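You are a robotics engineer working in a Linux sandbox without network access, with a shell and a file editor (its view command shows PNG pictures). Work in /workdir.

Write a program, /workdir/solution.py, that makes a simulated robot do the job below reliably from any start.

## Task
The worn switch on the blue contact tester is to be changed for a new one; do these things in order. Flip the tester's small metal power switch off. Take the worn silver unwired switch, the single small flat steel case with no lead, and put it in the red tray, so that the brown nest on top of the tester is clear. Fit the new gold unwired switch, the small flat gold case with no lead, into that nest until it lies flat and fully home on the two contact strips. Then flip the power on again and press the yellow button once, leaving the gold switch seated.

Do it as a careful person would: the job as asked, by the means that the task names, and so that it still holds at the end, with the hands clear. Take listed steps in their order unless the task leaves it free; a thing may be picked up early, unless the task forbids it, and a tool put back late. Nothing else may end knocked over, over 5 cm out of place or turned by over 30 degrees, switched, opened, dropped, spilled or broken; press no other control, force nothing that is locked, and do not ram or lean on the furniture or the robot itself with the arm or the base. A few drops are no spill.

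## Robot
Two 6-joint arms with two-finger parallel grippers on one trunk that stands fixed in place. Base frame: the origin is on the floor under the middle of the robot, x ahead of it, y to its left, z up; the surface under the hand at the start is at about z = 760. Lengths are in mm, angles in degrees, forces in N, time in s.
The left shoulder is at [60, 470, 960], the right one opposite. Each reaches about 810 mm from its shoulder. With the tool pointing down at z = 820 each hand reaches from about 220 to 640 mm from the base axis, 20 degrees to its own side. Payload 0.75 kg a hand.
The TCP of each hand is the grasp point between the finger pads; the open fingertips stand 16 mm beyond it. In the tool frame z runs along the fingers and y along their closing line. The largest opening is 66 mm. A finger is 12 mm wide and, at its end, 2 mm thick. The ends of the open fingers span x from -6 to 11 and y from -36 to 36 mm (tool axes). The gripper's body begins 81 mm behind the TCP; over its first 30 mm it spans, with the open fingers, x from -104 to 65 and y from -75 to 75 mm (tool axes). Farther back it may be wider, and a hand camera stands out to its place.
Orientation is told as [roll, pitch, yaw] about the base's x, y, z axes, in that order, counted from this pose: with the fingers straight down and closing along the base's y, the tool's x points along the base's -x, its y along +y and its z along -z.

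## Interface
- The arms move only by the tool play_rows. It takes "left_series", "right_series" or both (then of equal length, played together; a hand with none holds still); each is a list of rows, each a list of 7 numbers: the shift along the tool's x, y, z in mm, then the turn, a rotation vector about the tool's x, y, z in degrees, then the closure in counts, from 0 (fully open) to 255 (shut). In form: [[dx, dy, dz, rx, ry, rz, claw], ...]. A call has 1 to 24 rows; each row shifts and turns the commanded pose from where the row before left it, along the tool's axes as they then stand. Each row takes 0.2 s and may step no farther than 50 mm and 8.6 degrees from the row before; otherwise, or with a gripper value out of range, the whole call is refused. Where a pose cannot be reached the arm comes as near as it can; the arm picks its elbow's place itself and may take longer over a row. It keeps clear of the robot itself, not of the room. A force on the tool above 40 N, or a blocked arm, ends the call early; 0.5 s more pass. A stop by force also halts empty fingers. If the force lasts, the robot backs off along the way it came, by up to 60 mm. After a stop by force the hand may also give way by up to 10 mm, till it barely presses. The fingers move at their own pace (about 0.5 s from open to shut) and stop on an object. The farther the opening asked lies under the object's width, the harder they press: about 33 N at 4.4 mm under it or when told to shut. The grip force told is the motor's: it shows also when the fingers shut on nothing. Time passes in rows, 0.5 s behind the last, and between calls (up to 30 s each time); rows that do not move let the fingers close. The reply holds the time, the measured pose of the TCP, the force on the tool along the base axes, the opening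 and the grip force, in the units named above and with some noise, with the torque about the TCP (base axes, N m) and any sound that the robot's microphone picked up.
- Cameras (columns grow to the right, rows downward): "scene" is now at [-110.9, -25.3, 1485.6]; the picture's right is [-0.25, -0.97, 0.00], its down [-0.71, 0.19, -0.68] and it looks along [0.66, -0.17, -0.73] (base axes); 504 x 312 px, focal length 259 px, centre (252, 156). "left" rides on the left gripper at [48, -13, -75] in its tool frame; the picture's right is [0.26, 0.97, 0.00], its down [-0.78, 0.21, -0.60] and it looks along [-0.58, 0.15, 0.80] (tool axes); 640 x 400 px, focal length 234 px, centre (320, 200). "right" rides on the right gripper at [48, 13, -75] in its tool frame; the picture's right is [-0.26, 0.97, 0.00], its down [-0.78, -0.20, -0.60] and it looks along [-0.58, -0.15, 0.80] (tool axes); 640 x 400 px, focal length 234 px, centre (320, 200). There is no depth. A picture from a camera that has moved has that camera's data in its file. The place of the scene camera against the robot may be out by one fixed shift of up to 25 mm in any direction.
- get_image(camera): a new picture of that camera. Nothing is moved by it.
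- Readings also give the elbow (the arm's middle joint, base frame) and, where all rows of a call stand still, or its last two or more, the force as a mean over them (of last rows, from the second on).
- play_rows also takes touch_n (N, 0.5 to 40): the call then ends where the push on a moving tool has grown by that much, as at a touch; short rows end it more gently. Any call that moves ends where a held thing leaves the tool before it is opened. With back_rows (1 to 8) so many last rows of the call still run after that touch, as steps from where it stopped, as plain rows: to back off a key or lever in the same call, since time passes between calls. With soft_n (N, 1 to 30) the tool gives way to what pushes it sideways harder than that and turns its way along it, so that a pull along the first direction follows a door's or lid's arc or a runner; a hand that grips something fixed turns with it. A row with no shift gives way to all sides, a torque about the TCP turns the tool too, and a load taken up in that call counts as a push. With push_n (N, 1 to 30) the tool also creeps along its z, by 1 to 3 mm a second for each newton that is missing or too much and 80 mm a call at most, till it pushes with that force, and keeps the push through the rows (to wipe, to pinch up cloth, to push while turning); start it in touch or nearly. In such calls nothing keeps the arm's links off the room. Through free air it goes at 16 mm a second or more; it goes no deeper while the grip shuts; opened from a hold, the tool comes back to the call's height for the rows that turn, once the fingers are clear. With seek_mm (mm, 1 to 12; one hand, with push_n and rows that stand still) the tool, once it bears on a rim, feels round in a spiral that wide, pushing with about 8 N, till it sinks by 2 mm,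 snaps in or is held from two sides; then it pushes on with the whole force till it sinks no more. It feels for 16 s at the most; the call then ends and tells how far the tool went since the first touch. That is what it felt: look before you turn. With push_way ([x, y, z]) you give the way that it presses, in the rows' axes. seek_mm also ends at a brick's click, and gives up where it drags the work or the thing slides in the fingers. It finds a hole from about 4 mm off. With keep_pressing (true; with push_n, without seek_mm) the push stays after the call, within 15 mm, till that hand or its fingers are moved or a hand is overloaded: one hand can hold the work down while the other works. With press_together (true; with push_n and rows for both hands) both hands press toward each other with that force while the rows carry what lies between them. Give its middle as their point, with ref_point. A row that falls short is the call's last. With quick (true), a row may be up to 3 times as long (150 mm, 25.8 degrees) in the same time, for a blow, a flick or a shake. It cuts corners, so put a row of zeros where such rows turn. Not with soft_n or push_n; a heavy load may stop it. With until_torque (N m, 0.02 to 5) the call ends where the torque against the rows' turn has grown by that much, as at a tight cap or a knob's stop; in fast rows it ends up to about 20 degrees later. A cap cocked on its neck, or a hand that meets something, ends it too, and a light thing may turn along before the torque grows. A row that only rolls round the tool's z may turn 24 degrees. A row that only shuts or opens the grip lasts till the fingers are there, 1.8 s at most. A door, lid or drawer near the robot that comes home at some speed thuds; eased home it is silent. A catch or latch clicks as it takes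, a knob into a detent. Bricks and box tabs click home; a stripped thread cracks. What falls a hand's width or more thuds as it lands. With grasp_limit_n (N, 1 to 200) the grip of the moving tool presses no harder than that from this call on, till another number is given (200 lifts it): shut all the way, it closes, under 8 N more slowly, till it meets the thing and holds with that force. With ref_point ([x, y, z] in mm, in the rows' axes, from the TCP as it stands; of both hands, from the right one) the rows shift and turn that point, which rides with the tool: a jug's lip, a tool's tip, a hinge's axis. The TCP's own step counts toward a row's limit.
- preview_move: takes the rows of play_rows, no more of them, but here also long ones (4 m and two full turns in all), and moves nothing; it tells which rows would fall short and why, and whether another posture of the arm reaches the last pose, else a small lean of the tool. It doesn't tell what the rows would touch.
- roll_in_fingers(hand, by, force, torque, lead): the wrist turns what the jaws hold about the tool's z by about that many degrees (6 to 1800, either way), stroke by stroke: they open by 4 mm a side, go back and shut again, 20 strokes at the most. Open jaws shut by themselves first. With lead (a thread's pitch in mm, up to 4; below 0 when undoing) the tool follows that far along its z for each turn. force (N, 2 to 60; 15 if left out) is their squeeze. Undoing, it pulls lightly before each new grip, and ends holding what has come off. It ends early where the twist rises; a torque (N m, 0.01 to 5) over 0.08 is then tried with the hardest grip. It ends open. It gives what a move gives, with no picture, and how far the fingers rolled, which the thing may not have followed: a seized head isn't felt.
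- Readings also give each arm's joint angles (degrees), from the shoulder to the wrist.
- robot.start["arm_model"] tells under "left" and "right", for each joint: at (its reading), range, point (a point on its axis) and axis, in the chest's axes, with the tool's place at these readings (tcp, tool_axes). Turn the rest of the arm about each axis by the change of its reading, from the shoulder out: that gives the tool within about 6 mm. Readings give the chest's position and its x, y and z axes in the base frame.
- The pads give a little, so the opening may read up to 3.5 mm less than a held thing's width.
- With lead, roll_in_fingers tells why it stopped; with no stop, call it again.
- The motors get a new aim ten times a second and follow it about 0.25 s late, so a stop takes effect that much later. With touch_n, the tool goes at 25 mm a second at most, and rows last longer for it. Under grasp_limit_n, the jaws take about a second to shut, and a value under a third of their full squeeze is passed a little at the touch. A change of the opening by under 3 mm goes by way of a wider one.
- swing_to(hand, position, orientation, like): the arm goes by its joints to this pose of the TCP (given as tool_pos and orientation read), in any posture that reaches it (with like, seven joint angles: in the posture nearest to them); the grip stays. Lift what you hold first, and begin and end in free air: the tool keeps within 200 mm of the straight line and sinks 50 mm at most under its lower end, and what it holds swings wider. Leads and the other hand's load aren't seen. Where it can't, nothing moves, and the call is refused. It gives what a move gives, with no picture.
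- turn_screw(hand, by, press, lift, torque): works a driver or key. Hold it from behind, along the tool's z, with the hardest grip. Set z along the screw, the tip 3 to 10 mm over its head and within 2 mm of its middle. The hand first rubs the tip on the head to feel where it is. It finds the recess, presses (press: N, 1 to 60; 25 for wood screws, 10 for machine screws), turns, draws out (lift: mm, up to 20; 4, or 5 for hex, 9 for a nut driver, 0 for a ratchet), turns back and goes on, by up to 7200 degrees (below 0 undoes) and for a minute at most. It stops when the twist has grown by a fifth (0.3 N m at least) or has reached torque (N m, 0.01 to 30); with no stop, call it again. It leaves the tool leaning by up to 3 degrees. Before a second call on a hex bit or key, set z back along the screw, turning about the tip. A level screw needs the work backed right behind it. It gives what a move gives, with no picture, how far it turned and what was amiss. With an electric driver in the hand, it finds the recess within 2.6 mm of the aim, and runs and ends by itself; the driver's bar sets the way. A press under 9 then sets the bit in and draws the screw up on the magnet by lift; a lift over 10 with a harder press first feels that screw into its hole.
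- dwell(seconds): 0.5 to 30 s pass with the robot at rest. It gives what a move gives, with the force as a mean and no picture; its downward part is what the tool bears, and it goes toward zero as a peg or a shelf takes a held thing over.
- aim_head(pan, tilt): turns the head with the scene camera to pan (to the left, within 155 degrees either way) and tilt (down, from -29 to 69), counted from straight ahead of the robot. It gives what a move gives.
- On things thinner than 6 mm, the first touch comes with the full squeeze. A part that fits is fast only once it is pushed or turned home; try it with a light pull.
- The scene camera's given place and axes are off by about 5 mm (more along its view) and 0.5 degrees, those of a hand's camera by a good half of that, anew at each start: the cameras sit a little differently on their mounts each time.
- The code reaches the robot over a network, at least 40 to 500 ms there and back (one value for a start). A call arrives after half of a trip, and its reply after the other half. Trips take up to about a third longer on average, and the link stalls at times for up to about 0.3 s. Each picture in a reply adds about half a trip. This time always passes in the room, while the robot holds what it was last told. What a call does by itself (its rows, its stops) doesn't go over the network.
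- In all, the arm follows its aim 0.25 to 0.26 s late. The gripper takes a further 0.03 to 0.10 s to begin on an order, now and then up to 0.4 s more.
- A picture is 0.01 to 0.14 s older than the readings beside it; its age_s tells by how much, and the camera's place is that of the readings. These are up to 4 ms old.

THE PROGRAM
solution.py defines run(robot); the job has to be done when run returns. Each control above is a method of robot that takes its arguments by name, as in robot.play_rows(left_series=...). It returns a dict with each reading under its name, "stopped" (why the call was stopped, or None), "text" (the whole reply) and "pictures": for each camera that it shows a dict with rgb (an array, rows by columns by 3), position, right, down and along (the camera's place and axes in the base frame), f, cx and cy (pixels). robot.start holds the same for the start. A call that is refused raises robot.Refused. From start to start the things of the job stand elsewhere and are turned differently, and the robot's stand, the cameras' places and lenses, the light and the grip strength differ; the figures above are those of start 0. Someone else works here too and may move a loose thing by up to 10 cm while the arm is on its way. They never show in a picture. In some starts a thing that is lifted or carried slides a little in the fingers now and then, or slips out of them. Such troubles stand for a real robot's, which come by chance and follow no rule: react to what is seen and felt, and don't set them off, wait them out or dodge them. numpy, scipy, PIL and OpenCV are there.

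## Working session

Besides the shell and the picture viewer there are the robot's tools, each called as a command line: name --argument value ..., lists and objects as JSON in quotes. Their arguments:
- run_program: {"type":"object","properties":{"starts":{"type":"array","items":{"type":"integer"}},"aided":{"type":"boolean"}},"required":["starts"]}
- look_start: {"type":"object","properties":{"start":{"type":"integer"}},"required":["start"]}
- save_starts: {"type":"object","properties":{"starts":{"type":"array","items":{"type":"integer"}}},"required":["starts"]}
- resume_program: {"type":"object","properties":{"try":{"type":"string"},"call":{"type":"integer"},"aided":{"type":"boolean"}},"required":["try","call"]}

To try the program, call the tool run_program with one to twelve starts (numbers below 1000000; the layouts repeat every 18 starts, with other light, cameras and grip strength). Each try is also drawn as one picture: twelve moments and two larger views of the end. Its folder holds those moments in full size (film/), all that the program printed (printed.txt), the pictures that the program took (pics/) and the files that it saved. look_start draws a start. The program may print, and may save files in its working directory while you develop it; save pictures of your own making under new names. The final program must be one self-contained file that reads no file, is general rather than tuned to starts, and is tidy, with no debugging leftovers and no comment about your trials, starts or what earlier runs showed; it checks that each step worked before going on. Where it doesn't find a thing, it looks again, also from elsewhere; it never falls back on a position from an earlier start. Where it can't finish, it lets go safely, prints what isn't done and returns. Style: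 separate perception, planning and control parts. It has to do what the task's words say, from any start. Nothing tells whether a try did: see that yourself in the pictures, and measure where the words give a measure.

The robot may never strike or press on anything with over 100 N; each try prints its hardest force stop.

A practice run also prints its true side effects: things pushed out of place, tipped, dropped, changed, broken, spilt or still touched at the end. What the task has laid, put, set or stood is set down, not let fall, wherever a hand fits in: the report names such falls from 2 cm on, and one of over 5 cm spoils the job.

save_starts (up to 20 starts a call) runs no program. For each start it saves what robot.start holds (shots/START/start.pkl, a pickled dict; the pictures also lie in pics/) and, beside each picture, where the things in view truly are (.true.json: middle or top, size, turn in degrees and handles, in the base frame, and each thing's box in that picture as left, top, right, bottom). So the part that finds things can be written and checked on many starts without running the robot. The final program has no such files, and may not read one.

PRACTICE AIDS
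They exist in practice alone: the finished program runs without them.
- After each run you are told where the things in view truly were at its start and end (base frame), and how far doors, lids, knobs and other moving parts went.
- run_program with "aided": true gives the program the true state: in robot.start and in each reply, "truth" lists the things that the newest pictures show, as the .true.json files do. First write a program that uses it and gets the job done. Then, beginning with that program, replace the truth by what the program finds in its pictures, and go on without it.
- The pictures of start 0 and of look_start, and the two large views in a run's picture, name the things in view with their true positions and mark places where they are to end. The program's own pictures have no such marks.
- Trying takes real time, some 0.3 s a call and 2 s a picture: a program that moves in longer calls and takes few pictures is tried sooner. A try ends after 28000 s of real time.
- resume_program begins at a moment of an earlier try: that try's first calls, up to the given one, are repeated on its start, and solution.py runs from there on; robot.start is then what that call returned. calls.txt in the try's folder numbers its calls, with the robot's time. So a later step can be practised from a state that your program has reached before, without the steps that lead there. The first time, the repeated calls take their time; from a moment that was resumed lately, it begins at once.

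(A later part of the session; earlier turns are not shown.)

```bash
cd /workdir && cat dev/t47.py dev/t48.py dev/nest_data.py dev/z_debug.py dev/z_exp4.py dev/sum.sh dev/build.sh
```

```text
exec(open('/workdir/dev/nest_data.py').read())
S=samples(sys.argv[1:])
# add the failed try
for i,v,tool,e,cases,W in []: pass
L=pickle.load(open('runs/028_start37/log.pkl','rb')); T=Pose(*pickle.load(open('runs/028_start37/tester.pkl','rb')))
vs=[]
for i in (22,23,24,27):
    e=L[i]; v=View(dict(rgb=e['rgb'],f=e['f'],cx=e['c'][0]+.5,cy=e['c'][1]+.5),Pose(*e['pose'])); tool=v.pose@Pose(*e['tool_cam'])
    v.hide([tool.place(f) for h in FINGER_HULLS for f in both_fingers(h,e['opening'])]); vs.append(dict(v=v,swing=0,under=0,same=True))
S[('028_start37',9)]=dict(true=Pose([-3,0,-1]),tilt=10,T=T,views=vs)
FAM=[((0,0,-2),(0,0,0)),((0,0,-1.35),(0,-10,0)),((0,0,-1.35),(0,10,0)),((0,0,-1),(5,0,0)),((0,0,-1),(-5,0,0))]
offs=lattice((9,9,0),0.5)
out={}
for key,s in S.items():
    T=s['T']; E=[]
    for w in s['views']:
        E.append([[case_evidence(w['v'],T@Pose(p,turn(r)@turn(UP*yaw)),offs@T.R.T) for yaw in range(82,99,4)] for p,r in FAM])
    out[key]=dict(E=np.array(E,np.float32),true=s['true'].p,tilt=s['tilt'],meta=[(w['swing'],w['under'],w['same']) for w in s['views']])
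pickle.dump((offs,out),open('/tmp/ev.pkl','wb'))
import pickle,numpy as np,sys
from scipy.ndimage import maximum_filter
np.set_printoptions(precision=2,suppress=True,linewidth=200)
offs,D=pickle.load(open('/tmp/ev.pkl','rb')); x,y=offs[:,0],offs[:,1]; n=37
tol=float(sys.argv[1]); pick=eval(sys.argv[2]); mf=int(sys.argv[3])
ok=np.array([(abs(x)<=3+tol)&(abs(y)<=3+tol),x>=3-tol,x<=-3+tol,y>=3-tol,y<=-3+tol])
rows=[]
for key,d in D.items():
    idx=[i for i,m in enumerate(d['meta']) if pick(m)] if key[1]!=9 else [0,1,2]
    E=d['E'][idx]; sh=E.shape
    E=maximum_filter(E.reshape(*sh[:3],n,n),(1,1,1,mf,mf)).reshape(sh).mean(0).max(1)
    E=np.where(ok,E,0); best=E.max(1); o=offs[E[0].argmax()]
    rows.append((best[0]-best[1:].max(),f"{key[0][4:]}.{key[1]} T{d['true'][0]:+.0f},{d['true'][1]:+.0f} t{d['tilt']:.0f} flat {o[:2]} {best}",d['tilt']>2 or abs(d['true'][:2]).max()>4))
for m,l,bad in sorted(rows): print(f"{m:+.2f}",'BAD ' if bad else 'good',l)
exec(open('/workdir/dev/data.py').read())
import glob
def samples(pats):
    out={}
    for run in sorted(sum((glob.glob('runs/'+p+'_start*') for p in pats),[])):
        if not os.path.exists(run+'/log.pkl'): continue
        for i,v,tool,e,cases,W in load(run):
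            if e['calls'] and e['calls'][0][0] is not None and isinstance(e['calls'][0][0],str):
                _,k,swing,under,same=e['calls'][0]
                c,tilt=min(cases,key=lambda c:length(c[0].p-W.tester.p))
                out.setdefault((run[5:],k),dict(true=W.tester.inverse()@c,tilt=tilt,T=W.tester,views=[]))['views'].append(dict(v=v,i=i,swing=swing,under=under,same=same,tool=tool))
    return out


# ---- dev only ----
import pickle as _pk, functools as _ft, builtins as _b
np.set_printoptions(suppress=True,linewidth=200,precision=1)
_LOG=[]; _T=[]; _S={}
def _d(*a): _T.append(' '.join(str(x) for x in a))
def print(*a): _d('PRINT',*a); _b.print(*a) if not str(a[0]).startswith('done') else None
def _P(p): return 'None' if p is None else f'{p.p} y{p.yaw:.1f} t{p.tilt:.1f}'
def _tip(a):
    W=_S['job'].workplace
    p=a.pose.place(TIP); return f"{a.side[0]} tip{p if W is None else W.tester.local(p)} h{heading_of(a.pose):.0f} l{a.pose.tilt:.0f} w{a.opening}"
def _wrap(owner,name,after=None,before=None):
    f=owner[name] if isinstance(owner,dict) else getattr(owner,name)
    def g(*a,**k):
        if before: before(*a,**k)
        r=f(*a,**k)
        if after: after(r,*a,**k)
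        return r
    owner.__setitem__(name,g) if isinstance(owner,dict) else setattr(owner,name,g)
def _look(v,a):
    _S['n']+=1
    _LOG.append(dict(view=v,n=_S['n'],side=a.side,arm=a,tool_cam=v.pose.inverse()@a.pose,opening=a.opening,truth=_S.get('truth')))
    _d(f' look#{len(_LOG)-1}',_tip(a))
def _take(r,a,reply):
    if reply.get('stopped') or any('out of reach' in k for k in reply): _d('  STOP',reply.get('stopped'),[k for k in reply if 'reach' in k],reply[a.side+'_force'])
    snd=[(k,reply[k]) for k in reply if 'sound' in k or 'heard' in k]
    if snd: _d('  SOUND',snd)
    _S['clock']=reply['clock']; _S['F']=reply[a.side+'_force']
def _loc(p):
    W=_S['job'].workplace; return _P(p if W is None or p is None else W.tester.inverse()@p)
def _true():
    T=_S.get('truth') or []; n=[t for t in T if t['name']=='tester nest']; c=[t for t in T if t['name']=='unwired switch']
    if not(n and c): return ''
    d=min(([*(np.array(t['centre'])-n[0]['top']-[0,0,6]),t['tilt']] for t in c),key=lambda d:np.abs(d[:2]).sum()); return f'TRUE{np.array(d)}'
_G=globals()
_wrap(Arm,'look',_look); _wrap(Arm,'take_in',_take)
_wrap(Arm,'calibrate',lambda r,a,p:_d('  fingers',a.side,a.fingertips,'mount err',(a.reading.inverse()@camera_pose(p)).p-a.mount.p))
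_wrap(Arm,'correct',None,lambda a,e:_d('  correct',e.place(a.pose.p)-a.pose.p,turn_between(np.eye(3),e.R),f'doubt {a.calibration.doubt(a.joints):.0f}'))
_wrap(Arm,'correct_height',None,lambda a,e:_d(f'  correct z {e:.1f}'))
_LAG=[]
_cmd=Arm.command
def _command(a,aims,pressing=False):
    j0,a0=a.joints.copy(),a.aim.copy(); r=_cmd(a,aims,pressing)
    _LAG.append(dict(side=a.side,j0=j0,a0=a0,aims=np.array(aims),j1=a.joints.copy(),lev=a.leverage(a.joints),pressing=pressing,ok=r,holding=a.holding)); return r
Arm.command=_command
_wrap(Arm,'move',lambda r,a,*g,**k:_d(f'   move t{_S["clock"]}',_tip(a),'miss',a.pose.p-g[-1].p,k or '',_S['F'] if k else ''))
_wrap(Arm,'nudge',lambda r,a,g:_d(f'   move nudge t{_S["clock"]}',_tip(a),'miss',a.pose.p-g.p))
_wrap(Arm,'touch_down',lambda r,a,g,d:_d('  touch',r))
_wrap(Arm,'grip',lambda r,a,o:_d('  grip',round(o),_tip(a)))
_wrap(_G,'track_tester',lambda r,v,e,d:_d('  TRACK FAIL',d) if r is None else None)
_wrap(_G,'find_tray',lambda r,*a:_d('  tray',_loc(r)))
_wrap(_G,'find_cases',lambda r,v,c,s:r and _d('  cases',round(c[2]),*[f'| {_loc(x.pose)} q{x.quality:.2f} {x.metal} {"" if x.alone else "crowded"}' for x in sorted(r,key=lambda x:-x.quality)[:2]]))
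_wrap(_G,'find_cases',None,lambda v,c,s:_LOG[-1].setdefault('calls',[]).append((c,s)))
_wrap(_G,'fit_held_case',lambda r,v,t,g:_d('  held',g.p,'->',r.p,turn_between(g.R,r.R),'KEPT' if r is g else '',_loc(t@r),_true()))
_wrap(_G,'fit_nested_case',lambda r,v,t:_d('  seated',_P(r.pose),f'q {r.quality:.2f} room {room_in_pocket(r.pose):.1f} {r.metal}',_true()))
_wrap(_G,'read_display',lambda r,*a:_d('  ink',None if r is None else f'{np.nanpercentile(r,90):.2f} seen {np.isfinite(r).mean():.2f}'))
_wrap(_G,'same_text',lambda r,a,b:_d('  corr',np.corrcoef(a[np.isfinite(a+b)],b[np.isfinite(a+b)])[0,1]))
_wrap(_G,'plan_transfer',lambda r,*a:_d('PLAN',f'{r[0].cost:.0f}',r[0].arm and (r[0].arm.side,round(heading_of(r[0].pose)),round(r[0].pose.tilt),'skew',round(wrap(heading_of(r[0].pose)-a[2].yaw,90))),'direct' if r[1] is a[3] else 'handover'))
_wrap(Job,'locate',lambda r,*a:_d('FOUND',_loc(r[0].pose),f'q{r[0].quality:.2f}',r[0].metal))
for _n in('locate','lay_in_tray','lay_aside','flip_lever','press_button','pick','seat','let_go','gold_is_seated','unburden','topple'):
    _wrap(Job,_n,None,lambda *a,_n=_n,**k:_d(_n.upper(),*[x for x in a if isinstance(x,str)]))
_wrap(Job,'__init__',None,lambda j,r:_S.update(job=j,n=0))
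_run=run
class _Rob:
    def __init__(s,r): s._r=r
    def __getattr__(s,n): return getattr(s._r,n)
    def get_image(s,**k):
        r=s._r.get_image(**k); _S['truth']=[t for t in r.get('truth',[]) if t['name'] in('unwired switch','tester nest','parts tray')]; return r
def run(robot):
    _S['truth0']=robot.start.get('truth')
    try: _run(_Rob(robot))
    finally:
        open('trace.txt','w').write('\n'.join(_T)+'\n')
        W=_S['job'].workplace
        out=[dict(rgb=e['view'].rgb.astype(np.uint8),pose=(e['view'].pose.p,e['view'].pose.R),f=e['view'].focal,c=e['view'].centre,tool_cam=(e['tool_cam'].p,e['tool_cam'].R),opening=e['opening'],side=e['side'],truth=e['truth'],calls=e.get('calls',[])) for e in _LOG]
        _pk.dump(_LAG,open('lag.pkl','wb')); _pk.dump(out,open('log.pkl','wb')); _pk.dump(W and (W.tester.p,W.tester.R),open('tester.pkl','wb'))
_wrap(_G,'plan_toppling',lambda r,a,W,c:_d('PLANTOPPLE',f'{r.cost:.0f}',r.arm and (r.arm.side,round(heading_of(r.pose)),round(r.pose.tilt),W.tester.local(r.pose.place(TIP))),_loc(c)))


# ---- experiment: seat the gold case with deliberate offsets and view it from many places ----
def _run(robot):
    rng=np.random.default_rng(int(abs(robot.start['left_force'][0]*1000+robot.start['left_tool_pos'][0]*77)))
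    job = Job(robot); job.survey(); W=job.workplace
    globals()['print']=lambda *a:_d('PRINT',*a)
    job.discard_silver()
    offs=[(-4,0),(0,0),(4,0),(-3.5,2),(0,4),(3.5,-1.5),(0,-4),(-2,-2)]
    aim=job.aim_at_pocket
    for k,off in enumerate(offs):
        done=[]
        def seat(arm):
            pose = plan_delivery(arm, W, W.nest_site())
            if pose is None: return False
            o=W.tester.R@[*off,0]
            job.carry(arm, pose.shifted(28 * UP))
            goal, _ = aim(arm, pose.R)
            arm.settle(goal.shifted(10 * UP+o))
            goal, _ = aim(arm, pose.R)
            arm.settle(goal.shifted(7 * UP+o), across=0.9)
            arm.touch_down(goal.shifted(o), 10); done.append(arm); return True
        try: job.bring('gold',W.nest_site,seat,lambda a,c:bool(done))
        except Trouble as e: _b.print('TROUBLE',e); break
        for arm in (done[0],*[a for a in job.arms if a is not done[0]]):
            for swing,under in ((-50,0),(-50,1),(0,1),(0,0),(50,0),(50,1)) if arm is done[0] else ((0,1),):
                v=plan_vantage([arm],W.tester.p,45,swing,holding=under)
                if v.cost>150: continue
                job.use(arm); arm.travel(v.pose); arm.grip(FULL_OPENING)
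                if job.sight(arm): _LOG[-1]['calls']=[('verify',k,swing,under,arm is done[0])]
    job.withdraw()
#!/bin/bash
# one line per try: plan costs, retries, stops, seat room
for d in /workdir/runs/$1_start*; do
  t=$d/trace.txt
  echo "$(basename $d) plans $(grep '^PLAN ' $t | awk '{printf "%s%s ",$2,substr($NF,1,1)}') flips $(grep -c FLIP $t) grips $(grep -c 'grip 0' $t) looks $(grep -c 'look#' $t) stops $(grep -c STOP $t) trackfail $(grep -c 'TRACK FAIL' $t) room $(grep seated $t | sed -E 's/.*room (\S+).*/\1/' | tr '\n' ' ') clicks $(grep -c click $t) thud $(grep -c thud $t)"
done
#!/bin/bash
# usage: build.sh [files to append]
cd /workdir
cat src/[a-z]*.py "$@" > solution.py
python3 -m py_compile solution.py && wc -l solution.py
```

```bash
cd /workdir && cat src/a_geometry.py src/b_perception.py
```

```text
"""Change the worn silver switch on the blue contact tester for the new gold one.

The arms' readings are millimetres and degrees off, so the tester itself is the ruler: its
outlines are fitted to the hand cameras' pictures, which tells where a hand truly is, and the
switch cases and the tray are found in that frame.  Lengths are in mm, angles in degrees.

Parts: geometry and shapes, perception, planning, control, the job.
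"""
from collections import namedtuple
from contextlib import suppress
from copy import copy
from itertools import product

import cv2
import numpy as np
from scipy.ndimage import gaussian_filter1d, maximum_filter
from scipy.spatial import cKDTree
from scipy.spatial.transform import Rotation

# ======================================================================================
# Geometry and shapes
# ======================================================================================

UP = np.array([0.0, 0.0, 1.0])
FINGERS_DOWN = np.diag([-1.0, 1.0, -1.0])


def turn(rotation_vector):
    return Rotation.from_rotvec(rotation_vector, degrees=True).as_matrix()


def turn_between(start, end):
    """Rotation vector, in base axes, that takes one orientation to another."""
    return Rotation.from_matrix(end @ start.T).as_rotvec(degrees=True)


def wrap(angle, period=360.0):
    return (angle + period / 2) % period - period / 2


def compass(angle):
    return np.array([np.cos(np.radians(angle)), np.sin(np.radians(angle)), 0.0])


def bearing(vector):
    return np.degrees(np.arctan2(vector[1], vector[0]))


def length(vector):
    return np.linalg.norm(vector, axis=-1)


def between(points, xs, ys, margin):
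    """Whether points lie over a rectangle that is widened by margin."""
    x, y = points[..., 0], points[..., 1]
    return (x > xs[0] - margin) & (x < xs[1] + margin) & (y > ys[0] - margin) & (y < ys[1] + margin)


def lattice(half_spans, step):
    """Offsets on a regular grid that reaches half_spans either way along x, y and z."""
    axes = [np.arange(-(span // step), span // step + 1) * step for span in half_spans]
    return np.stack(np.meshgrid(*axes, indexing="ij"), -1).reshape(-1, 3)


def square_grid(half_span, step):
    """A level lattice, kept in rows along x and columns along y."""
    offsets = lattice((half_span, half_span, 0), step)
    return offsets.reshape(round(len(offsets) ** 0.5), -1, 3)


class Pose:
    """A rigid frame: origin p and axes R (as columns)."""

    def __init__(self, p, R=None):
        self.p = np.array(p, float)
        self.R = np.eye(3) if R is None else R

    @classmethod
    def level(cls, p, yaw):
        return cls(p, turn(UP * yaw))

    @property
    def yaw(self):
        return bearing(self.R[:, 0])

    @property
    def tilt(self):
        return np.degrees(np.arccos(min(1.0, abs(self.R[2, 2]))))

    def __matmul__(self, other):
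        return Pose(self.place(other.p), self.R @ other.R)

    def inverse(self):
        return Pose(-self.R.T @ self.p, self.R.T)

    def place(self, points):
        return np.asarray(points, float) @ self.R.T + self.p

    def local(self, points):
        return (np.asarray(points, float) - self.p) @ self.R

    def shifted(self, offset):
        return Pose(self.p + offset, self.R)

    def displaced(self, step):
        """The pose after a shift (first three numbers) and a turn about its origin (last three)."""
        return Pose(self.p + step[:3], turn(step[3:]) @ self.R)

    def displacement_to(self, other):
        return np.r_[other.p - self.p, turn_between(self.R, other.R)]


def block(xs, ys, zs):
    return np.array([[x, y, z] for z in zs for x in xs for y in ys], float)


def drum(x, y, radius, zs):
    return np.array([[x, y, z] + radius * compass(a) for z in zs for a in range(0, 360, 20)])


# A part is a convex solid.  Its tint weighs log(R, G, B) so that the part outscores its
# surroundings; PLAIN stands for a contrast of any kind.
Part = namedtuple("Part", "corners tint")
PLAIN, WARM, RED, DARK = (0, 0, 0), (1, 0, -1), (1, -1, 0), (-0.15, -0.15, -0.15)

BENCH_Z = 760.0

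# The tester's frame: origin in the middle of the nest's pocket, level with the nest's rim;
# x towards the display, y to the left, z up.
RIM_HEIGHT = 72.0
PANEL_Z, POCKET_Z = -9.2, -2.0
NEST_HALF = np.array([22.4, 27.3])
POCKET_HALF = np.array([12.5, 15.0])
HOUSING_X, HOUSING_Y = (-47.0, 107.0), (-159.0, 55.0)
BUTTON_TOP = np.array([-3.0, -72.0, -0.6])
TESTER_MIDDLE = np.array([20.0, -50.0, 0.0])
DISPLAY_MIDDLE = np.array([63.0, -12.0, PANEL_Z + 0.6])
LEVER_PIVOT, LEVER_LENGTH = np.array([-3.0, -125.0, -6.0]), 22.0
HOUSING = block(HOUSING_X, HOUSING_Y, (-RIM_HEIGHT, 0))
TESTER_PARTS = (
    Part(block((-43.7, 103.8), (-155.5, 51.8), [PANEL_Z]), WARM),
    Part(block((48.4, 77.7), (-62.8, 38.7), [PANEL_Z + 0.6]), DARK),
    Part(block((-22.4, 22.4), (-27.35, 27.35), (PANEL_Z, -0.35)), RED),
    Part(drum(*BUTTON_TOP[:2], 11.8, (PANEL_Z + 0.5, BUTTON_TOP[2])), WARM),
)

# The tester is bolted to the bench, beside a heater; these are in its frame too.
HEATER_X, HEATER_Y, HEATER_Z = (-47.0, 140.0), (-480.0, -208.0), 10.0
HEATER = block(HEATER_X, HEATER_Y, (-RIM_HEIGHT, HEATER_Z))
BENCH_FRONT_X = -305.0

# A switch case's frame: origin in the middle of its underside, x along its length.
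CASE_SIZE = np.array([24.0, 19.0, 8.0])
CASE_BLOCK = block((-12, 12), (-9.5, 9.5), (0, 8))
CASE_PARTS = (
    Part(block((-11.7, 11.7), (-9.2, 9.2), [8.0]), PLAIN),
    Part(block((-12.0, 12.0), (-9.5, 9.5), (0.5, 7.5)), PLAIN),
)

# The tray's frame: origin in the middle of its underside, x along its length.
TRAY_HALF, TRAY_HEIGHT, TRAY_FLOOR = np.array([75.0, 60.0]), 40.0, 3.0
TRAY_BLOCK = block((-75, 75), (-60, 60), (0, TRAY_HEIGHT))

# One finger in the tool's frame, with y counted outwards from its pad.
FINGER_END = np.array([[8, 0.26, 16], [-2, 0, 15.2], [12.75, 12.7, -9.5], [-10.7, 2.35, -9.5]])
FINGER_HULLS = (
    np.array([[8, 0, 16], [-2, 0, 15.2], [14, 16, -16], [-27, 7, -58], [21, 0, -58],
              [21, 30, -58], [-27, 30, -40]], float),
    np.array([[13, 10, -22], [16, 22, -27], [24, 30, -38], [27, 30, -50], [24, 31, -60],
              [11, 38, -66], [-27, 30, -58], [25, 0, -50]], float),
)
FULL_OPENING = 66.0
TIP, TIP_HALF_WIDTH = np.array([3.0, 0.0, 16.0]), 5.0
GRIPPER_BODY = np.vstack([lattice((85, 75, 0), 17.0) + [-19, 0, -81],
                          lattice((20, 40, 0), 20.0) + [50, 0, -65]])
SIGHT_LINE = np.linspace([18, 0, -2], [34, 0, -48], 6)  # from between the pads to the camera


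def both_fingers(points, opening):
    """The given points of one finger, placed on each of the two."""
    return [(points + [0, opening / 2, 0]) * [1, side, 1] for side in (-1, 1)]


# ======================================================================================
# Perception
# ======================================================================================

Outline = namedtuple("Outline", "points tangents tints parts sides")
Fit = namedtuple("Fit", "pose outline seen matched")
Sighting = namedtuple("Sighting", "pose quality metal alone")
UNKNOWN = "unknown"

# Takes log(R, G, B) to brightness and two colour differences of like weight.
OPPONENT = np.array([[0.33, 0.33, 0.33], [1.3, -1.3, 0.0], [0.5, 0.5, -1.0]], np.float32).T


def camera_pose(picture):
    axes = np.column_stack([picture["right"], picture["down"], picture["along"]])
    return Pose(picture["position"], Rotation.from_matrix(axes).as_matrix())


class View:
    """A picture, the camera's pose as best known, and which pixels the fingers leave clear."""

    def __init__(self, picture, pose):
        self.rgb = np.asarray(picture["rgb"], np.float32)
        self.log = np.log(self.rgb + 12)
        fine, coarse = (cv2.GaussianBlur(self.log, (0, 0), sigma) for sigma in (0.7, 2.5))
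        self.detail = (fine - coarse) @ OPPONENT
        self.pose = pose
        self.focal = picture["f"]
        self.centre = np.array([picture["cx"], picture["cy"]]) - 0.5
        self.clear = np.zeros(self.rgb.shape[:2], np.uint8)
        self.clear[3:-3, 3:-3] = 1

    def hide(self, solids):
        for corners in solids:
            hull = cv2.convexHull(np.rint(self.project(corners)).astype(np.int32))
            cv2.fillConvexPoly(self.clear, hull, 0)
            cv2.polylines(self.clear, [hull], True, 0, 5)

    def project(self, points):
        local = self.pose.local(points)
        return local[..., :2] * self.focal / np.maximum(local[..., 2:], 5.0) + self.centre

    def sight_line(self, point):
        """The step along the line of sight through a point that rises by 1 mm."""
        return (self.pose.p - point) / (self.pose.p - point)[2]

    def pixels_per_mm(self, point):
        return self.focal / max(self.pose.local(point)[2], 30.0)

    def pick(self, image, pixels):
        """Nearest-pixel values; places outside the picture read its border."""
        cols = np.clip(pixels[..., 0] + 0.5, 0, image.shape[1] - 1).astype(np.intp)
        rows = np.clip(pixels[..., 1] + 0.5, 0, image.shape[0] - 1).astype(np.intp)
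        return image[rows, cols]

    def sees(self, pixels):
        return self.pick(self.clear, pixels) > 0

    def sample(self, image, pixels):
        """Interpolated values at a two-dimensional array of pixels."""
        return cv2.remap(image, pixels.astype(np.float32), None, cv2.INTER_LINEAR,
                         borderMode=cv2.BORDER_REPLICATE)

    def values(self, image, points):
        """The image's values at those of the points that are in sight."""
        pixels = self.project(points)
        return self.pick(image, pixels[self.sees(pixels)])


def trace_outline(view, pose, parts, spacing):
    """Points along the parts' silhouettes, in the model's frame, about spacing pixels apart."""
    pieces = []
    for number, part in enumerate(parts):
        pixels = view.project(pose.place(part.corners))
        hull = cv2.convexHull(pixels.astype(np.float32), returnPoints=False)[:, 0]
        for a, b in zip(hull, np.roll(hull, -1)):
            count = int(np.clip(length(pixels[b] - pixels[a]) / spacing, 1, 60))
            edge = part.corners[b] - part.corners[a]
            steps = (np.arange(count)[:, None] + 0.5) / count
            pieces.append((part.corners[a] + steps * edge, np.tile(edge / length(edge), (count, 1)),
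                           np.tile(part.tint, (count, 1)), np.full(count, number),
                           np.full(count, len(pieces))))
    return Outline(*(np.concatenate(column) for column in zip(*pieces)))


def project_outline(view, pose, outline):
    """The outline's points in the base frame, their pixels and outward normals there."""
    points = pose.place(outline.points)
    pixels = view.project(points)
    along = view.project(points + outline.tangents @ pose.R.T) - pixels
    normals = along[:, ::-1] * [1, -1] / (length(along)[:, None] + 1e-9)
    return points, pixels, normals


def contrast(difference, tints):
    """Strength of an inside-minus-outside difference of log colours, by each point's tint."""
    if tints.any():
        return (difference * tints).sum(-1)
    return length(difference @ OPPONENT)


def probe(view, pose, outline, offsets, slack, full=0.2):
    """Edge evidence from 0 to 1 for each offset of the model (rows) and outline point (columns).

    slack is how far (mm) an edge may lie from the outline; hidden points give NaN.
    """
    points, pixels, normals = project_outline(view, pose, outline)
    middle = np.average(points, axis=0, weights=view.sees(pixels) + 1e-3)
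    gap = max(1.2, slack * view.pixels_per_mm(middle))
    image = cv2.GaussianBlur(view.log, (0, 0), 0.4 * gap)
    evidence = []
    for chunk in np.array_split(offsets, 1 + len(offsets) * len(points) // 200000):
        pixels = view.project(points + chunk[:, None])
        inner, outer = pixels - gap * normals, pixels + gap * normals
        strength = contrast(view.pick(image, inner) - view.pick(image, outer), outline.tints)
        evidence.append(np.where(view.sees(inner) & view.sees(outer),
                                 np.clip(strength / full, -0.5, 1), np.nan))
    return np.concatenate(evidence)


def find_edges(view, pixels, normals, tints, reach):
    """Sub-pixel distance along each normal to the best edge within reach, or NaN."""
    steps = np.arange(-reach - 3, reach + 3.1, 0.5)
    probes = pixels[:, None] + steps[:, None] * normals[:, None]
    slope = gaussian_filter1d(view.sample(view.log, probes), 1.8, axis=1, order=1)
    strength = contrast(-slope, tints[:, None]) * view.sees(probes)
    peaks = (strength == maximum_filter(strength, (1, 3))) & (abs(steps) <= reach)
    best = np.clip((peaks * strength / (1 + (steps / reach) ** 2)).argmax(1), 6, len(steps) - 7)
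    rows = np.arange(len(pixels))

    # The edge's middle is taken on the plain colours, as logarithms pull it to the dark side.
    colours = view.sample(view.rgb, probes)
    jump = colours[rows, best + 3] - colours[rows, best - 3]
    rise = gaussian_filter1d((colours * jump[:, None]).sum(-1), 1.0, axis=1, order=1)
    window = best[:, None] + np.arange(-3, 4)
    weights = np.maximum(rise[rows[:, None], window], 0) ** 2 + 1e-9
    distance = (weights * steps[window]).sum(1) / weights.sum(1)
    found = peaks[rows, best] & (strength[rows, best] > 0.008)
    return np.where(found, distance, np.nan)


def fit_pose(view, parts, pose, freedom, reaches, spacing=4):
    """Move a model from pose until its outline lies on the picture's edges.

    freedom is how far it may plausibly shift along (mm) and turn about (degrees) the base's
    x, y and z; reaches are the shrinking widths (pixels) of the search for edges.
    """
    start, change = pose, np.zeros(6)
    stiffness = np.diag(1 / np.maximum(freedom, 1e-3) ** 2)
    for reach in reaches:
        outline = trace_outline(view, pose, parts, spacing)
        _, pixels, normals = project_outline(view, pose, outline)
        distance = find_edges(view, pixels, normals, outline.tints, reach)
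        found = np.isfinite(distance)
        edges = pixels + np.nan_to_num(distance)[:, None] * normals
        for scale in reach * np.array([0.6, 0.4, 0.25, 0.2, 0.2]):
            points = pose.place(outline.points)
            here = view.project(points)
            miss = ((edges - here) * normals).sum(1)
            gain = np.column_stack([((view.project(points + 0.1 * axis) - here) * normals).sum(1)
                                    for axis in np.eye(3)]) / 0.1
            jacobian = np.hstack([gain, np.radians(np.cross(points - pose.p, gain))])
            weighted = jacobian.T * (found / (1 + (miss / scale) ** 2) ** 2)
            change += np.linalg.solve(weighted @ jacobian + stiffness,
                                      weighted @ miss - stiffness @ change)
            pose = start.displaced(change)
    return Fit(pose, outline, view.sees(pixels), found & (abs(miss) < 0.5 * reach))


def distinct_best(scores, places, count, apart):
    """Indices of up to count top scores whose places lie apart from one another."""
< truncated lines 355-388 >
...Outline(*(column[outline.points[:, 2] > -9.4] for column in outline))
    offsets = lattice((10, 10, 10), 1.0) @ tool.R.T
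    evidence = probe(view, tool, outline, offsets, 0.7, full=0.4)
    scores = np.nanmean(evidence, 1) - 0.0005 * length(offsets) ** 2
    best = None
    for index in distinct_best(scores, offsets, 6, 3.0):
        fit = fit_pose(view, parts, tool.shifted(offsets[index]), [3, 3, 3, 0.4, 0.4, 0.4],
                       (6, 4, 3, 2, 2), spacing=3)
        real = fit.outline.points[:, 2] > -9.4
        shares = [fit.matched[real & (fit.outline.sides == side)].mean()
                  for side in np.unique(fit.outline.sides[real])]
        if best is None or np.mean(shares) > best[1]:
            best = fit.pose, np.mean(shares)
    return best


# ---- the tester ----------------------------------------------------------------------

def part_scores(evidence, outline):
    """Mean evidence of each part, with hidden points counting as none."""
    return np.stack([np.nan_to_num(evidence[:, outline.parts == part]).mean(1)
                     for part in np.unique(outline.parts)], 1)


def search_tester(view):
    """Rough poses of the tester in a view, from its button or its nest; likeliest first."""
    offsets = lattice((6, 6, 0), 3.0)
    level = BENCH_Z + RIM_HEIGHT - 4
    seeds = [(spot, BUTTON_TOP * [1, 1, 0]) for spot in find_spots(view, level, WARM, 24, 8)]
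    seeds += [(spot, np.zeros(3)) for spot in find_spots(view, level, RED, 50, 5)]
    scores, poses = [], []
    for spot, feature in seeds:
        for yaw in range(-90, 91, 6):
            pose = Pose.level(spot + 4 * UP - turn(UP * yaw) @ feature, yaw)
            outline = trace_outline(view, pose, TESTER_PARTS, 3)
            panel, _, nest, knob = part_scores(probe(view, pose, outline, offsets, 4.0), outline).T
            score = np.minimum(nest, knob) + np.minimum(2 * panel, nest)
            scores.append(score.max())
            poses.append(pose.shifted(offsets[score.argmax()]))
    best = distinct_best(scores, np.array([pose.p for pose in poses]), 3, 60.0)
    return [fit_pose(view, TESTER_PARTS, poses[index], [8, 8, 0, 0, 0, 5], (3, 2, 2), 2).pose
            for index in best if scores[index] > 0.6]


def track_tester(view, expected, doubt):
    """The tester's exact pose in a hand's view, within doubt (mm) of expected, or None."""
    def refine(pose, reaches):
        return fit_pose(view, TESTER_PARTS, pose, [doubt / 2] * 3 + [doubt / 8] * 3, reaches)

    step = max(2.5, doubt / 9)
    outline = trace_outline(view, expected, TESTER_PARTS, 9)
    offsets = lattice((doubt, doubt, doubt * 0.6), step)
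    scores = part_scores(probe(view, expected, outline, offsets, step) - 0.3, outline).sum(1)
    fits = [refine(expected.shifted(offsets[index]), (10, 7, 4, 2.5, 2))
            for index in distinct_best(scores, offsets, 5, 2 * step)]
    fits += [refine(expected, (30, 22, 15, 10, 7, 4, 2.5, 2)[first:]) for first in (0, 4)]
    best = max(fits, key=lambda fit: fit.matched.sum() - 0.4 * fit.seen.sum())
    best = refine(best.pose, (5, 3, 2, 2))
    sides = np.bincount(best.outline.sides, best.matched)
    parts = np.bincount(best.outline.parts, best.matched)
    sound = (best.matched.sum() >= max(40, 0.6 * best.seen.sum())
             and (sides >= 3).sum() >= 4 and (parts >= 6).sum() >= 2)
    return best.pose if sound else None


def read_display(view, tester):
    """The display's inkiness from 0 to 1 on a grid, NaN where hidden; None if mostly hidden."""
    pixels = view.project(tester.place(DISPLAY_MIDDLE + lattice((6, 42, 0), 1.0)))
    seen = view.sees(pixels)
    if seen.mean() < 0.6:
        return None
    brightness = view.sample(view.rgb, pixels[None])[0].mean(-1)
    return np.where(seen, 1 - brightness / np.percentile(brightness[seen], 90), np.nan)


def shows_text(ink):
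    return np.nanpercentile(ink, 90) > 0.25


def same_text(ink, other):
    both = np.isfinite(ink + other)
    return np.corrcoef(ink[both], other[both])[0, 1] > 0.55


# ---- the tray and the clutter ----------------------------------------------------------

def turned_grids(centre, span, pitch, step):
    """Square grids of places round centre, turned step by step through half a circle."""
    grid = square_grid(span, pitch)
    return [(yaw, Pose.level(centre, yaw).place(grid)) for yaw in range(0, 180, step)]


def tray_votes(view, places):
    """For points of a view, 1 where they are red like the tray, -1 where not, 0 where hidden."""
    redness = cv2.blur(view.log @ np.float32(RED), (3, 3))
    votes = np.clip((redness - np.median(redness) - 0.2) / 0.1, -1, 1) * view.clear
    return view.pick(votes, view.project(places))


def silhouette_sums(rays, votes, steps):
    """The sum of the votes of the rays that meet the tray, for its middle at each pair of steps.

    A ray is a row of points in the tray's axes.  Those inside the tray follow one another, so
    their number less that of such pairs of neighbours is 1 for a ray that meets it.
    """
    inside = abs(rays[..., :2, None] - steps) < TRAY_HALF[:, None]
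    terms = np.concatenate([inside, inside[:, 1:] & inside[:, :-1]], axis=1).astype(np.float32)
    signs = np.where(np.arange(terms.shape[1]) < inside.shape[1], 1, -1)
    weighted = terms[:, :, 0] * np.float32(np.outer(votes, signs))[..., None]
    return np.tensordot(weighted, terms[:, :, 1], ((0, 1), (0, 1)))


def find_tray(view, expected, span):
    """The red tray's pose within span of where it is expected, or None.

    Where the view leaves it open, the pose nearest to the expected one is taken.
    """
    places = np.r_[expected.p[:2], BENCH_Z + TRAY_HEIGHT / 2] + square_grid(span + 60, 6.0)
    red = np.maximum(tray_votes(view, places), 0)
    cover = cv2.blur(red, (21, 21), borderType=cv2.BORDER_CONSTANT)
    if cover.max() < 0.3:
        return None
    middle = places[cover == cover.max()][0]
    places = middle + lattice((180, 180, 0), 6.0)
    votes = tray_votes(view, places)
    rises = np.linspace(-0.5, 0.5, 5)[:, None] * TRAY_HEIGHT
    rays = np.array([place + rises * view.sight_line(place) for place in places[votes != 0]])

    scores, poses = [], []
    for yaw in np.arange(0, 180, 6) + expected.yaw:
        axes = Pose.level(np.r_[middle[:2], BENCH_Z], yaw)
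        centres = axes.place(square_grid(60, 4.0))
        score = silhouette_sums(axes.local(rays), votes[votes != 0], np.arange(-60, 61, 4.0))
        score -= 0.4 * np.minimum(length(centres - expected.p), 60)
        score -= 0.2 * abs(wrap(yaw - expected.yaw, 180))
        scores.append(score.max())
        poses.append(Pose.level(centres[score == score.max()][0], yaw))
    return poses[np.argmax(scores)] if max(scores) > 140 else None


def find_clutter(view):
    """Places on the bench that lie in a broad patch of fine detail, such as a bunch of wires."""
    places, colours, seen = plan_view(view, BENCH_Z + 10, 4.0)
    brightness = colours.mean(-1)
    detail = cv2.blur(abs(brightness - cv2.blur(brightness, (3, 3))), (3, 3)) > 0.035
    broad = cv2.morphologyEx(np.uint8(detail & seen), cv2.MORPH_OPEN, np.ones((11, 11), np.uint8))
    return places[broad > 0]


# ---- the switch cases ------------------------------------------------------------------

def case_like_places(view, centre, span):
    """Rough poses of smooth, sharply bounded, case-sized rectangles on the level of centre."""
    scores, poses = [], []
    for yaw, places in turned_grids(centre, span + 15, 1.5, 10):
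        pixels = view.project(places + CASE_SIZE[2] * UP)
        plan = view.sample(view.detail, pixels)
        rough = np.sqrt(cv2.blur((plan ** 2).sum(-1), (7, 11)))
        contrasts = []
        for axis, window, half in ((0, (11, 1), 8), (1, (1, 15), 6)):
            strips = cv2.blur(plan, window)
            steps = length(np.roll(strips, 1, axis) - np.roll(strips, -1, axis))
            contrasts += [np.roll(steps, way * half, axis) for way in (-1, 1)]
        contrasts = np.array(contrasts) / (np.array(contrasts) + 0.04 + 3 * rough)
        score = contrasts.mean(0) + contrasts.min(0)
        in_sight = cv2.blur(view.sees(pixels) * 1.0, (9, 13)) > 0.9
        score *= in_sight & (length(places - centre) <= span)
        peaks = (score == maximum_filter(score, 7)) & (score > 0.3)
        scores += list(score[peaks])
        poses += [Pose.level(place, yaw) for place in places[peaks]]
    best = distinct_best(scores, np.array([pose.p for pose in poses]), 6, 10.0)
    return [poses[index] for index in best]


def case_evidence(view, pose, offsets):
    """How well sharp edges bear out a case at each of these offsets from pose, from 0 to 2."""
    outline = trace_outline(view, pose, CASE_PARTS, 2.5 * view.pixels_per_mm(pose.p))
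    points, _, normals = project_outline(view, pose, outline)
    pixels = view.project(points + offsets[:, None])
    steps = length(view.sample(view.detail, pixels + 1.5 * normals)
                   - view.sample(view.detail, pixels - 1.5 * normals))
    faces = pose.place(lattice((9, 6, 0), 3.0) + CASE_SIZE[2] * UP) + offsets[:, None]
    rough = length(view.sample(view.detail, view.project(faces))).mean(1, keepdims=True)
    evidence = np.where(view.sees(pixels), steps / (steps + 0.1 + rough), 0.3)
    counts = np.bincount(outline.sides)
    sides = [evidence[:, outline.sides == side].mean(1) for side in np.flatnonzero(counts >= 4)]
    return evidence.mean(1) + np.min(sides, axis=0)


def fit_case(view, pose, freedom):
    """The case model drawn onto the edges near pose, and how well it lies on them (0 to 1)."""
    scale = view.pixels_per_mm(pose.p)
    reaches = np.maximum(scale * np.array([1.6, 1.2, 1.0]), 1.6)
    fit = fit_pose(view, CASE_PARTS, pose, freedom, reaches, spacing=max(1.5, 1.2 * scale))
    return fit.pose, fit.matched.sum() / max(fit.seen.sum(), 0.6 * len(fit.seen))


def metal_of(view, case):
    """What a case's top face shows: "gold", "silver", "glare" if it is washed out, or None."""
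    face = view.values(view.rgb, case.place(lattice((8, 6, 0), 2.0) + CASE_SIZE[2] * UP))
    if len(face) < 20:
        return None
    red, green, blue = np.median(face, axis=0) + 8
    warmth = np.log(red / blue)
    if np.log(red / green) > 0.24 or not -0.25 < warmth < 0.82:
        return None
    washed_out = red - 8 > 0.95 * np.percentile(view.rgb[..., 0], 99.9)
    return "gold" if warmth > 0.27 else "glare" if washed_out else "silver"


def lies_alone(view, case):
    """Whether a case has plain ground around it, unlike anything in a bunch of wires."""
    around = lattice((30, 30, 0), 2.0)
    detail = view.values(view.detail, case.place(around[length(around) > 19] + 4 * UP))
    return len(detail) > 0 and np.median(length(detail)) < 0.045


def match_case(view, guesses, offsets, costs=0.0):
    """The score and pose of the guess and offset that edges bear out best, less their costs."""
    scores = np.array([case_evidence(view, guess, offsets) for guess in guesses]) - costs
    guess, offset = np.unravel_index(scores.argmax(), scores.shape)
    return scores.max(), guesses[guess].shifted(offsets[offset])


def sight_case(view, guess):
    """A sighting of the case near guess and on its level."""
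    guesses = [Pose.level(guess.p, guess.yaw + turned) for turned in (-4, 4)]
    score, start = match_case(view, guesses, lattice((5, 5, 0), 1.0))
    pose, share = fit_case(view, start, [3, 3, 1, 2, 2, 8])
    score = max(score, case_evidence(view, pose, lattice((0.5, 0.5, 0), 0.5)).max())
    level = Pose.level(pose.p + (guess.p - pose.p)[2] * view.sight_line(pose.p), pose.yaw)
    return Sighting(level, score + share, metal_of(view, pose), lies_alone(view, pose))


def find_cases(view, centre, span):
    """Sightings of the cases that lie within span of centre and about on its level."""
    sightings = []
    for rough in case_like_places(view, centre, span):
        either_way = [sight_case(view, Pose.level(rough.p, rough.yaw + yaw)) for yaw in (0, 90)]
        sightings.append(max(either_way, key=lambda sighting: sighting.quality))
    return [sighting for sighting in sightings if sighting.quality > 1.45 and sighting.metal]


def find_oddments(view, centre, span):
    """Level poses, with x along their length, of lone things of about a case's size but of any
    outline, such as a case that stands on its edge."""
    places = centre + square_grid(span, 1.5)
    pixels = view.project(places + 10 * UP)
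    edges = length(view.sample(view.detail, pixels)) > 0.075
    busy = cv2.dilate(np.uint8(edges | ~view.sees(pixels)), np.ones((5, 5), np.uint8))
    count, labels = cv2.connectedComponents(np.pad(busy, 1, constant_values=1))
    poses = []
    for label in range(2, count):
        points = places[edges & (labels[1:-1, 1:-1] == label)]
        if len(points) > 50:
            variances, axes = np.linalg.eigh(np.cov(points[:, :2].T))
            if 2.5 < variances[0] ** 0.5 < 9 and 6 < variances[1] ** 0.5 < 12:
                poses.append(Pose.level(points.mean(0), bearing(axes[:, 1])))
    return poses


def may_be(sighting, metal, leads):
    """Whether a sighting may be of the case of this metal, given where that is thought to lie."""
    distance = length((leads - sighting.pose.p)[:, :2]).min()
    if sighting.metal == "glare":
        return distance < 45
    if sighting.metal == "gold":
        return metal == "gold"
    # Other steel cases lie about the bench, so anything but gold is trusted only nearby.
    return sighting.metal in (metal, UNKNOWN) and distance < 170


def fit_held_case(view, tool, load):
    """The held case's pose in the tool's frame, allowing for a slide since it was last known."""
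    close_up = copy(view)
    close_up.pose = tool.inverse() @ view.pose
    offsets, tilts = lattice((7, 0.5, 4), 0.5)[::2], np.arange(-24, 25, 6)
    middle = CASE_SIZE[2] / 2 * UP
    guesses = [Pose(load.place(middle), turn([0, tilt, 0]) @ load.R) @ Pose(-middle)
               for tilt in tilts]
    costs = abs(offsets) @ [0.01, 0, 0.03] + 0.008 * abs(tilts)[:, None]
    score, start = match_case(close_up, guesses, offsets, costs)
    return fit_case(close_up, start, [1, 0.5, 0.3, 0.5, 1, 1])[0] if score > 0.55 else load


def fit_nested_case(view, tester):
    """A sighting of the case that lies in or on the edge of the pocket, in the tester's frame.

    It is sought between the pocket's floor and its rim, so that it is not mistaken in either.
    """
    guesses = [tester @ Pose.level(-0.8 * UP, yaw) for yaw in range(78, 103, 4)]
    score, start = match_case(view, guesses, lattice((7, 7, 0), 0.5))
    pose, share = fit_case(view, start, [1, 1, 0, 0, 0, 3])
    return Sighting(tester.inverse() @ pose, score + share, metal_of(view, pose), True)


def room_in_pocket(case):
    """The least gap between a case, given in the tester's frame, and the pocket's walls."""
    corners = case.place(CASE_BLOCK[:4])
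    return (POCKET_HALF - abs(corners[:, :2])).min()
```

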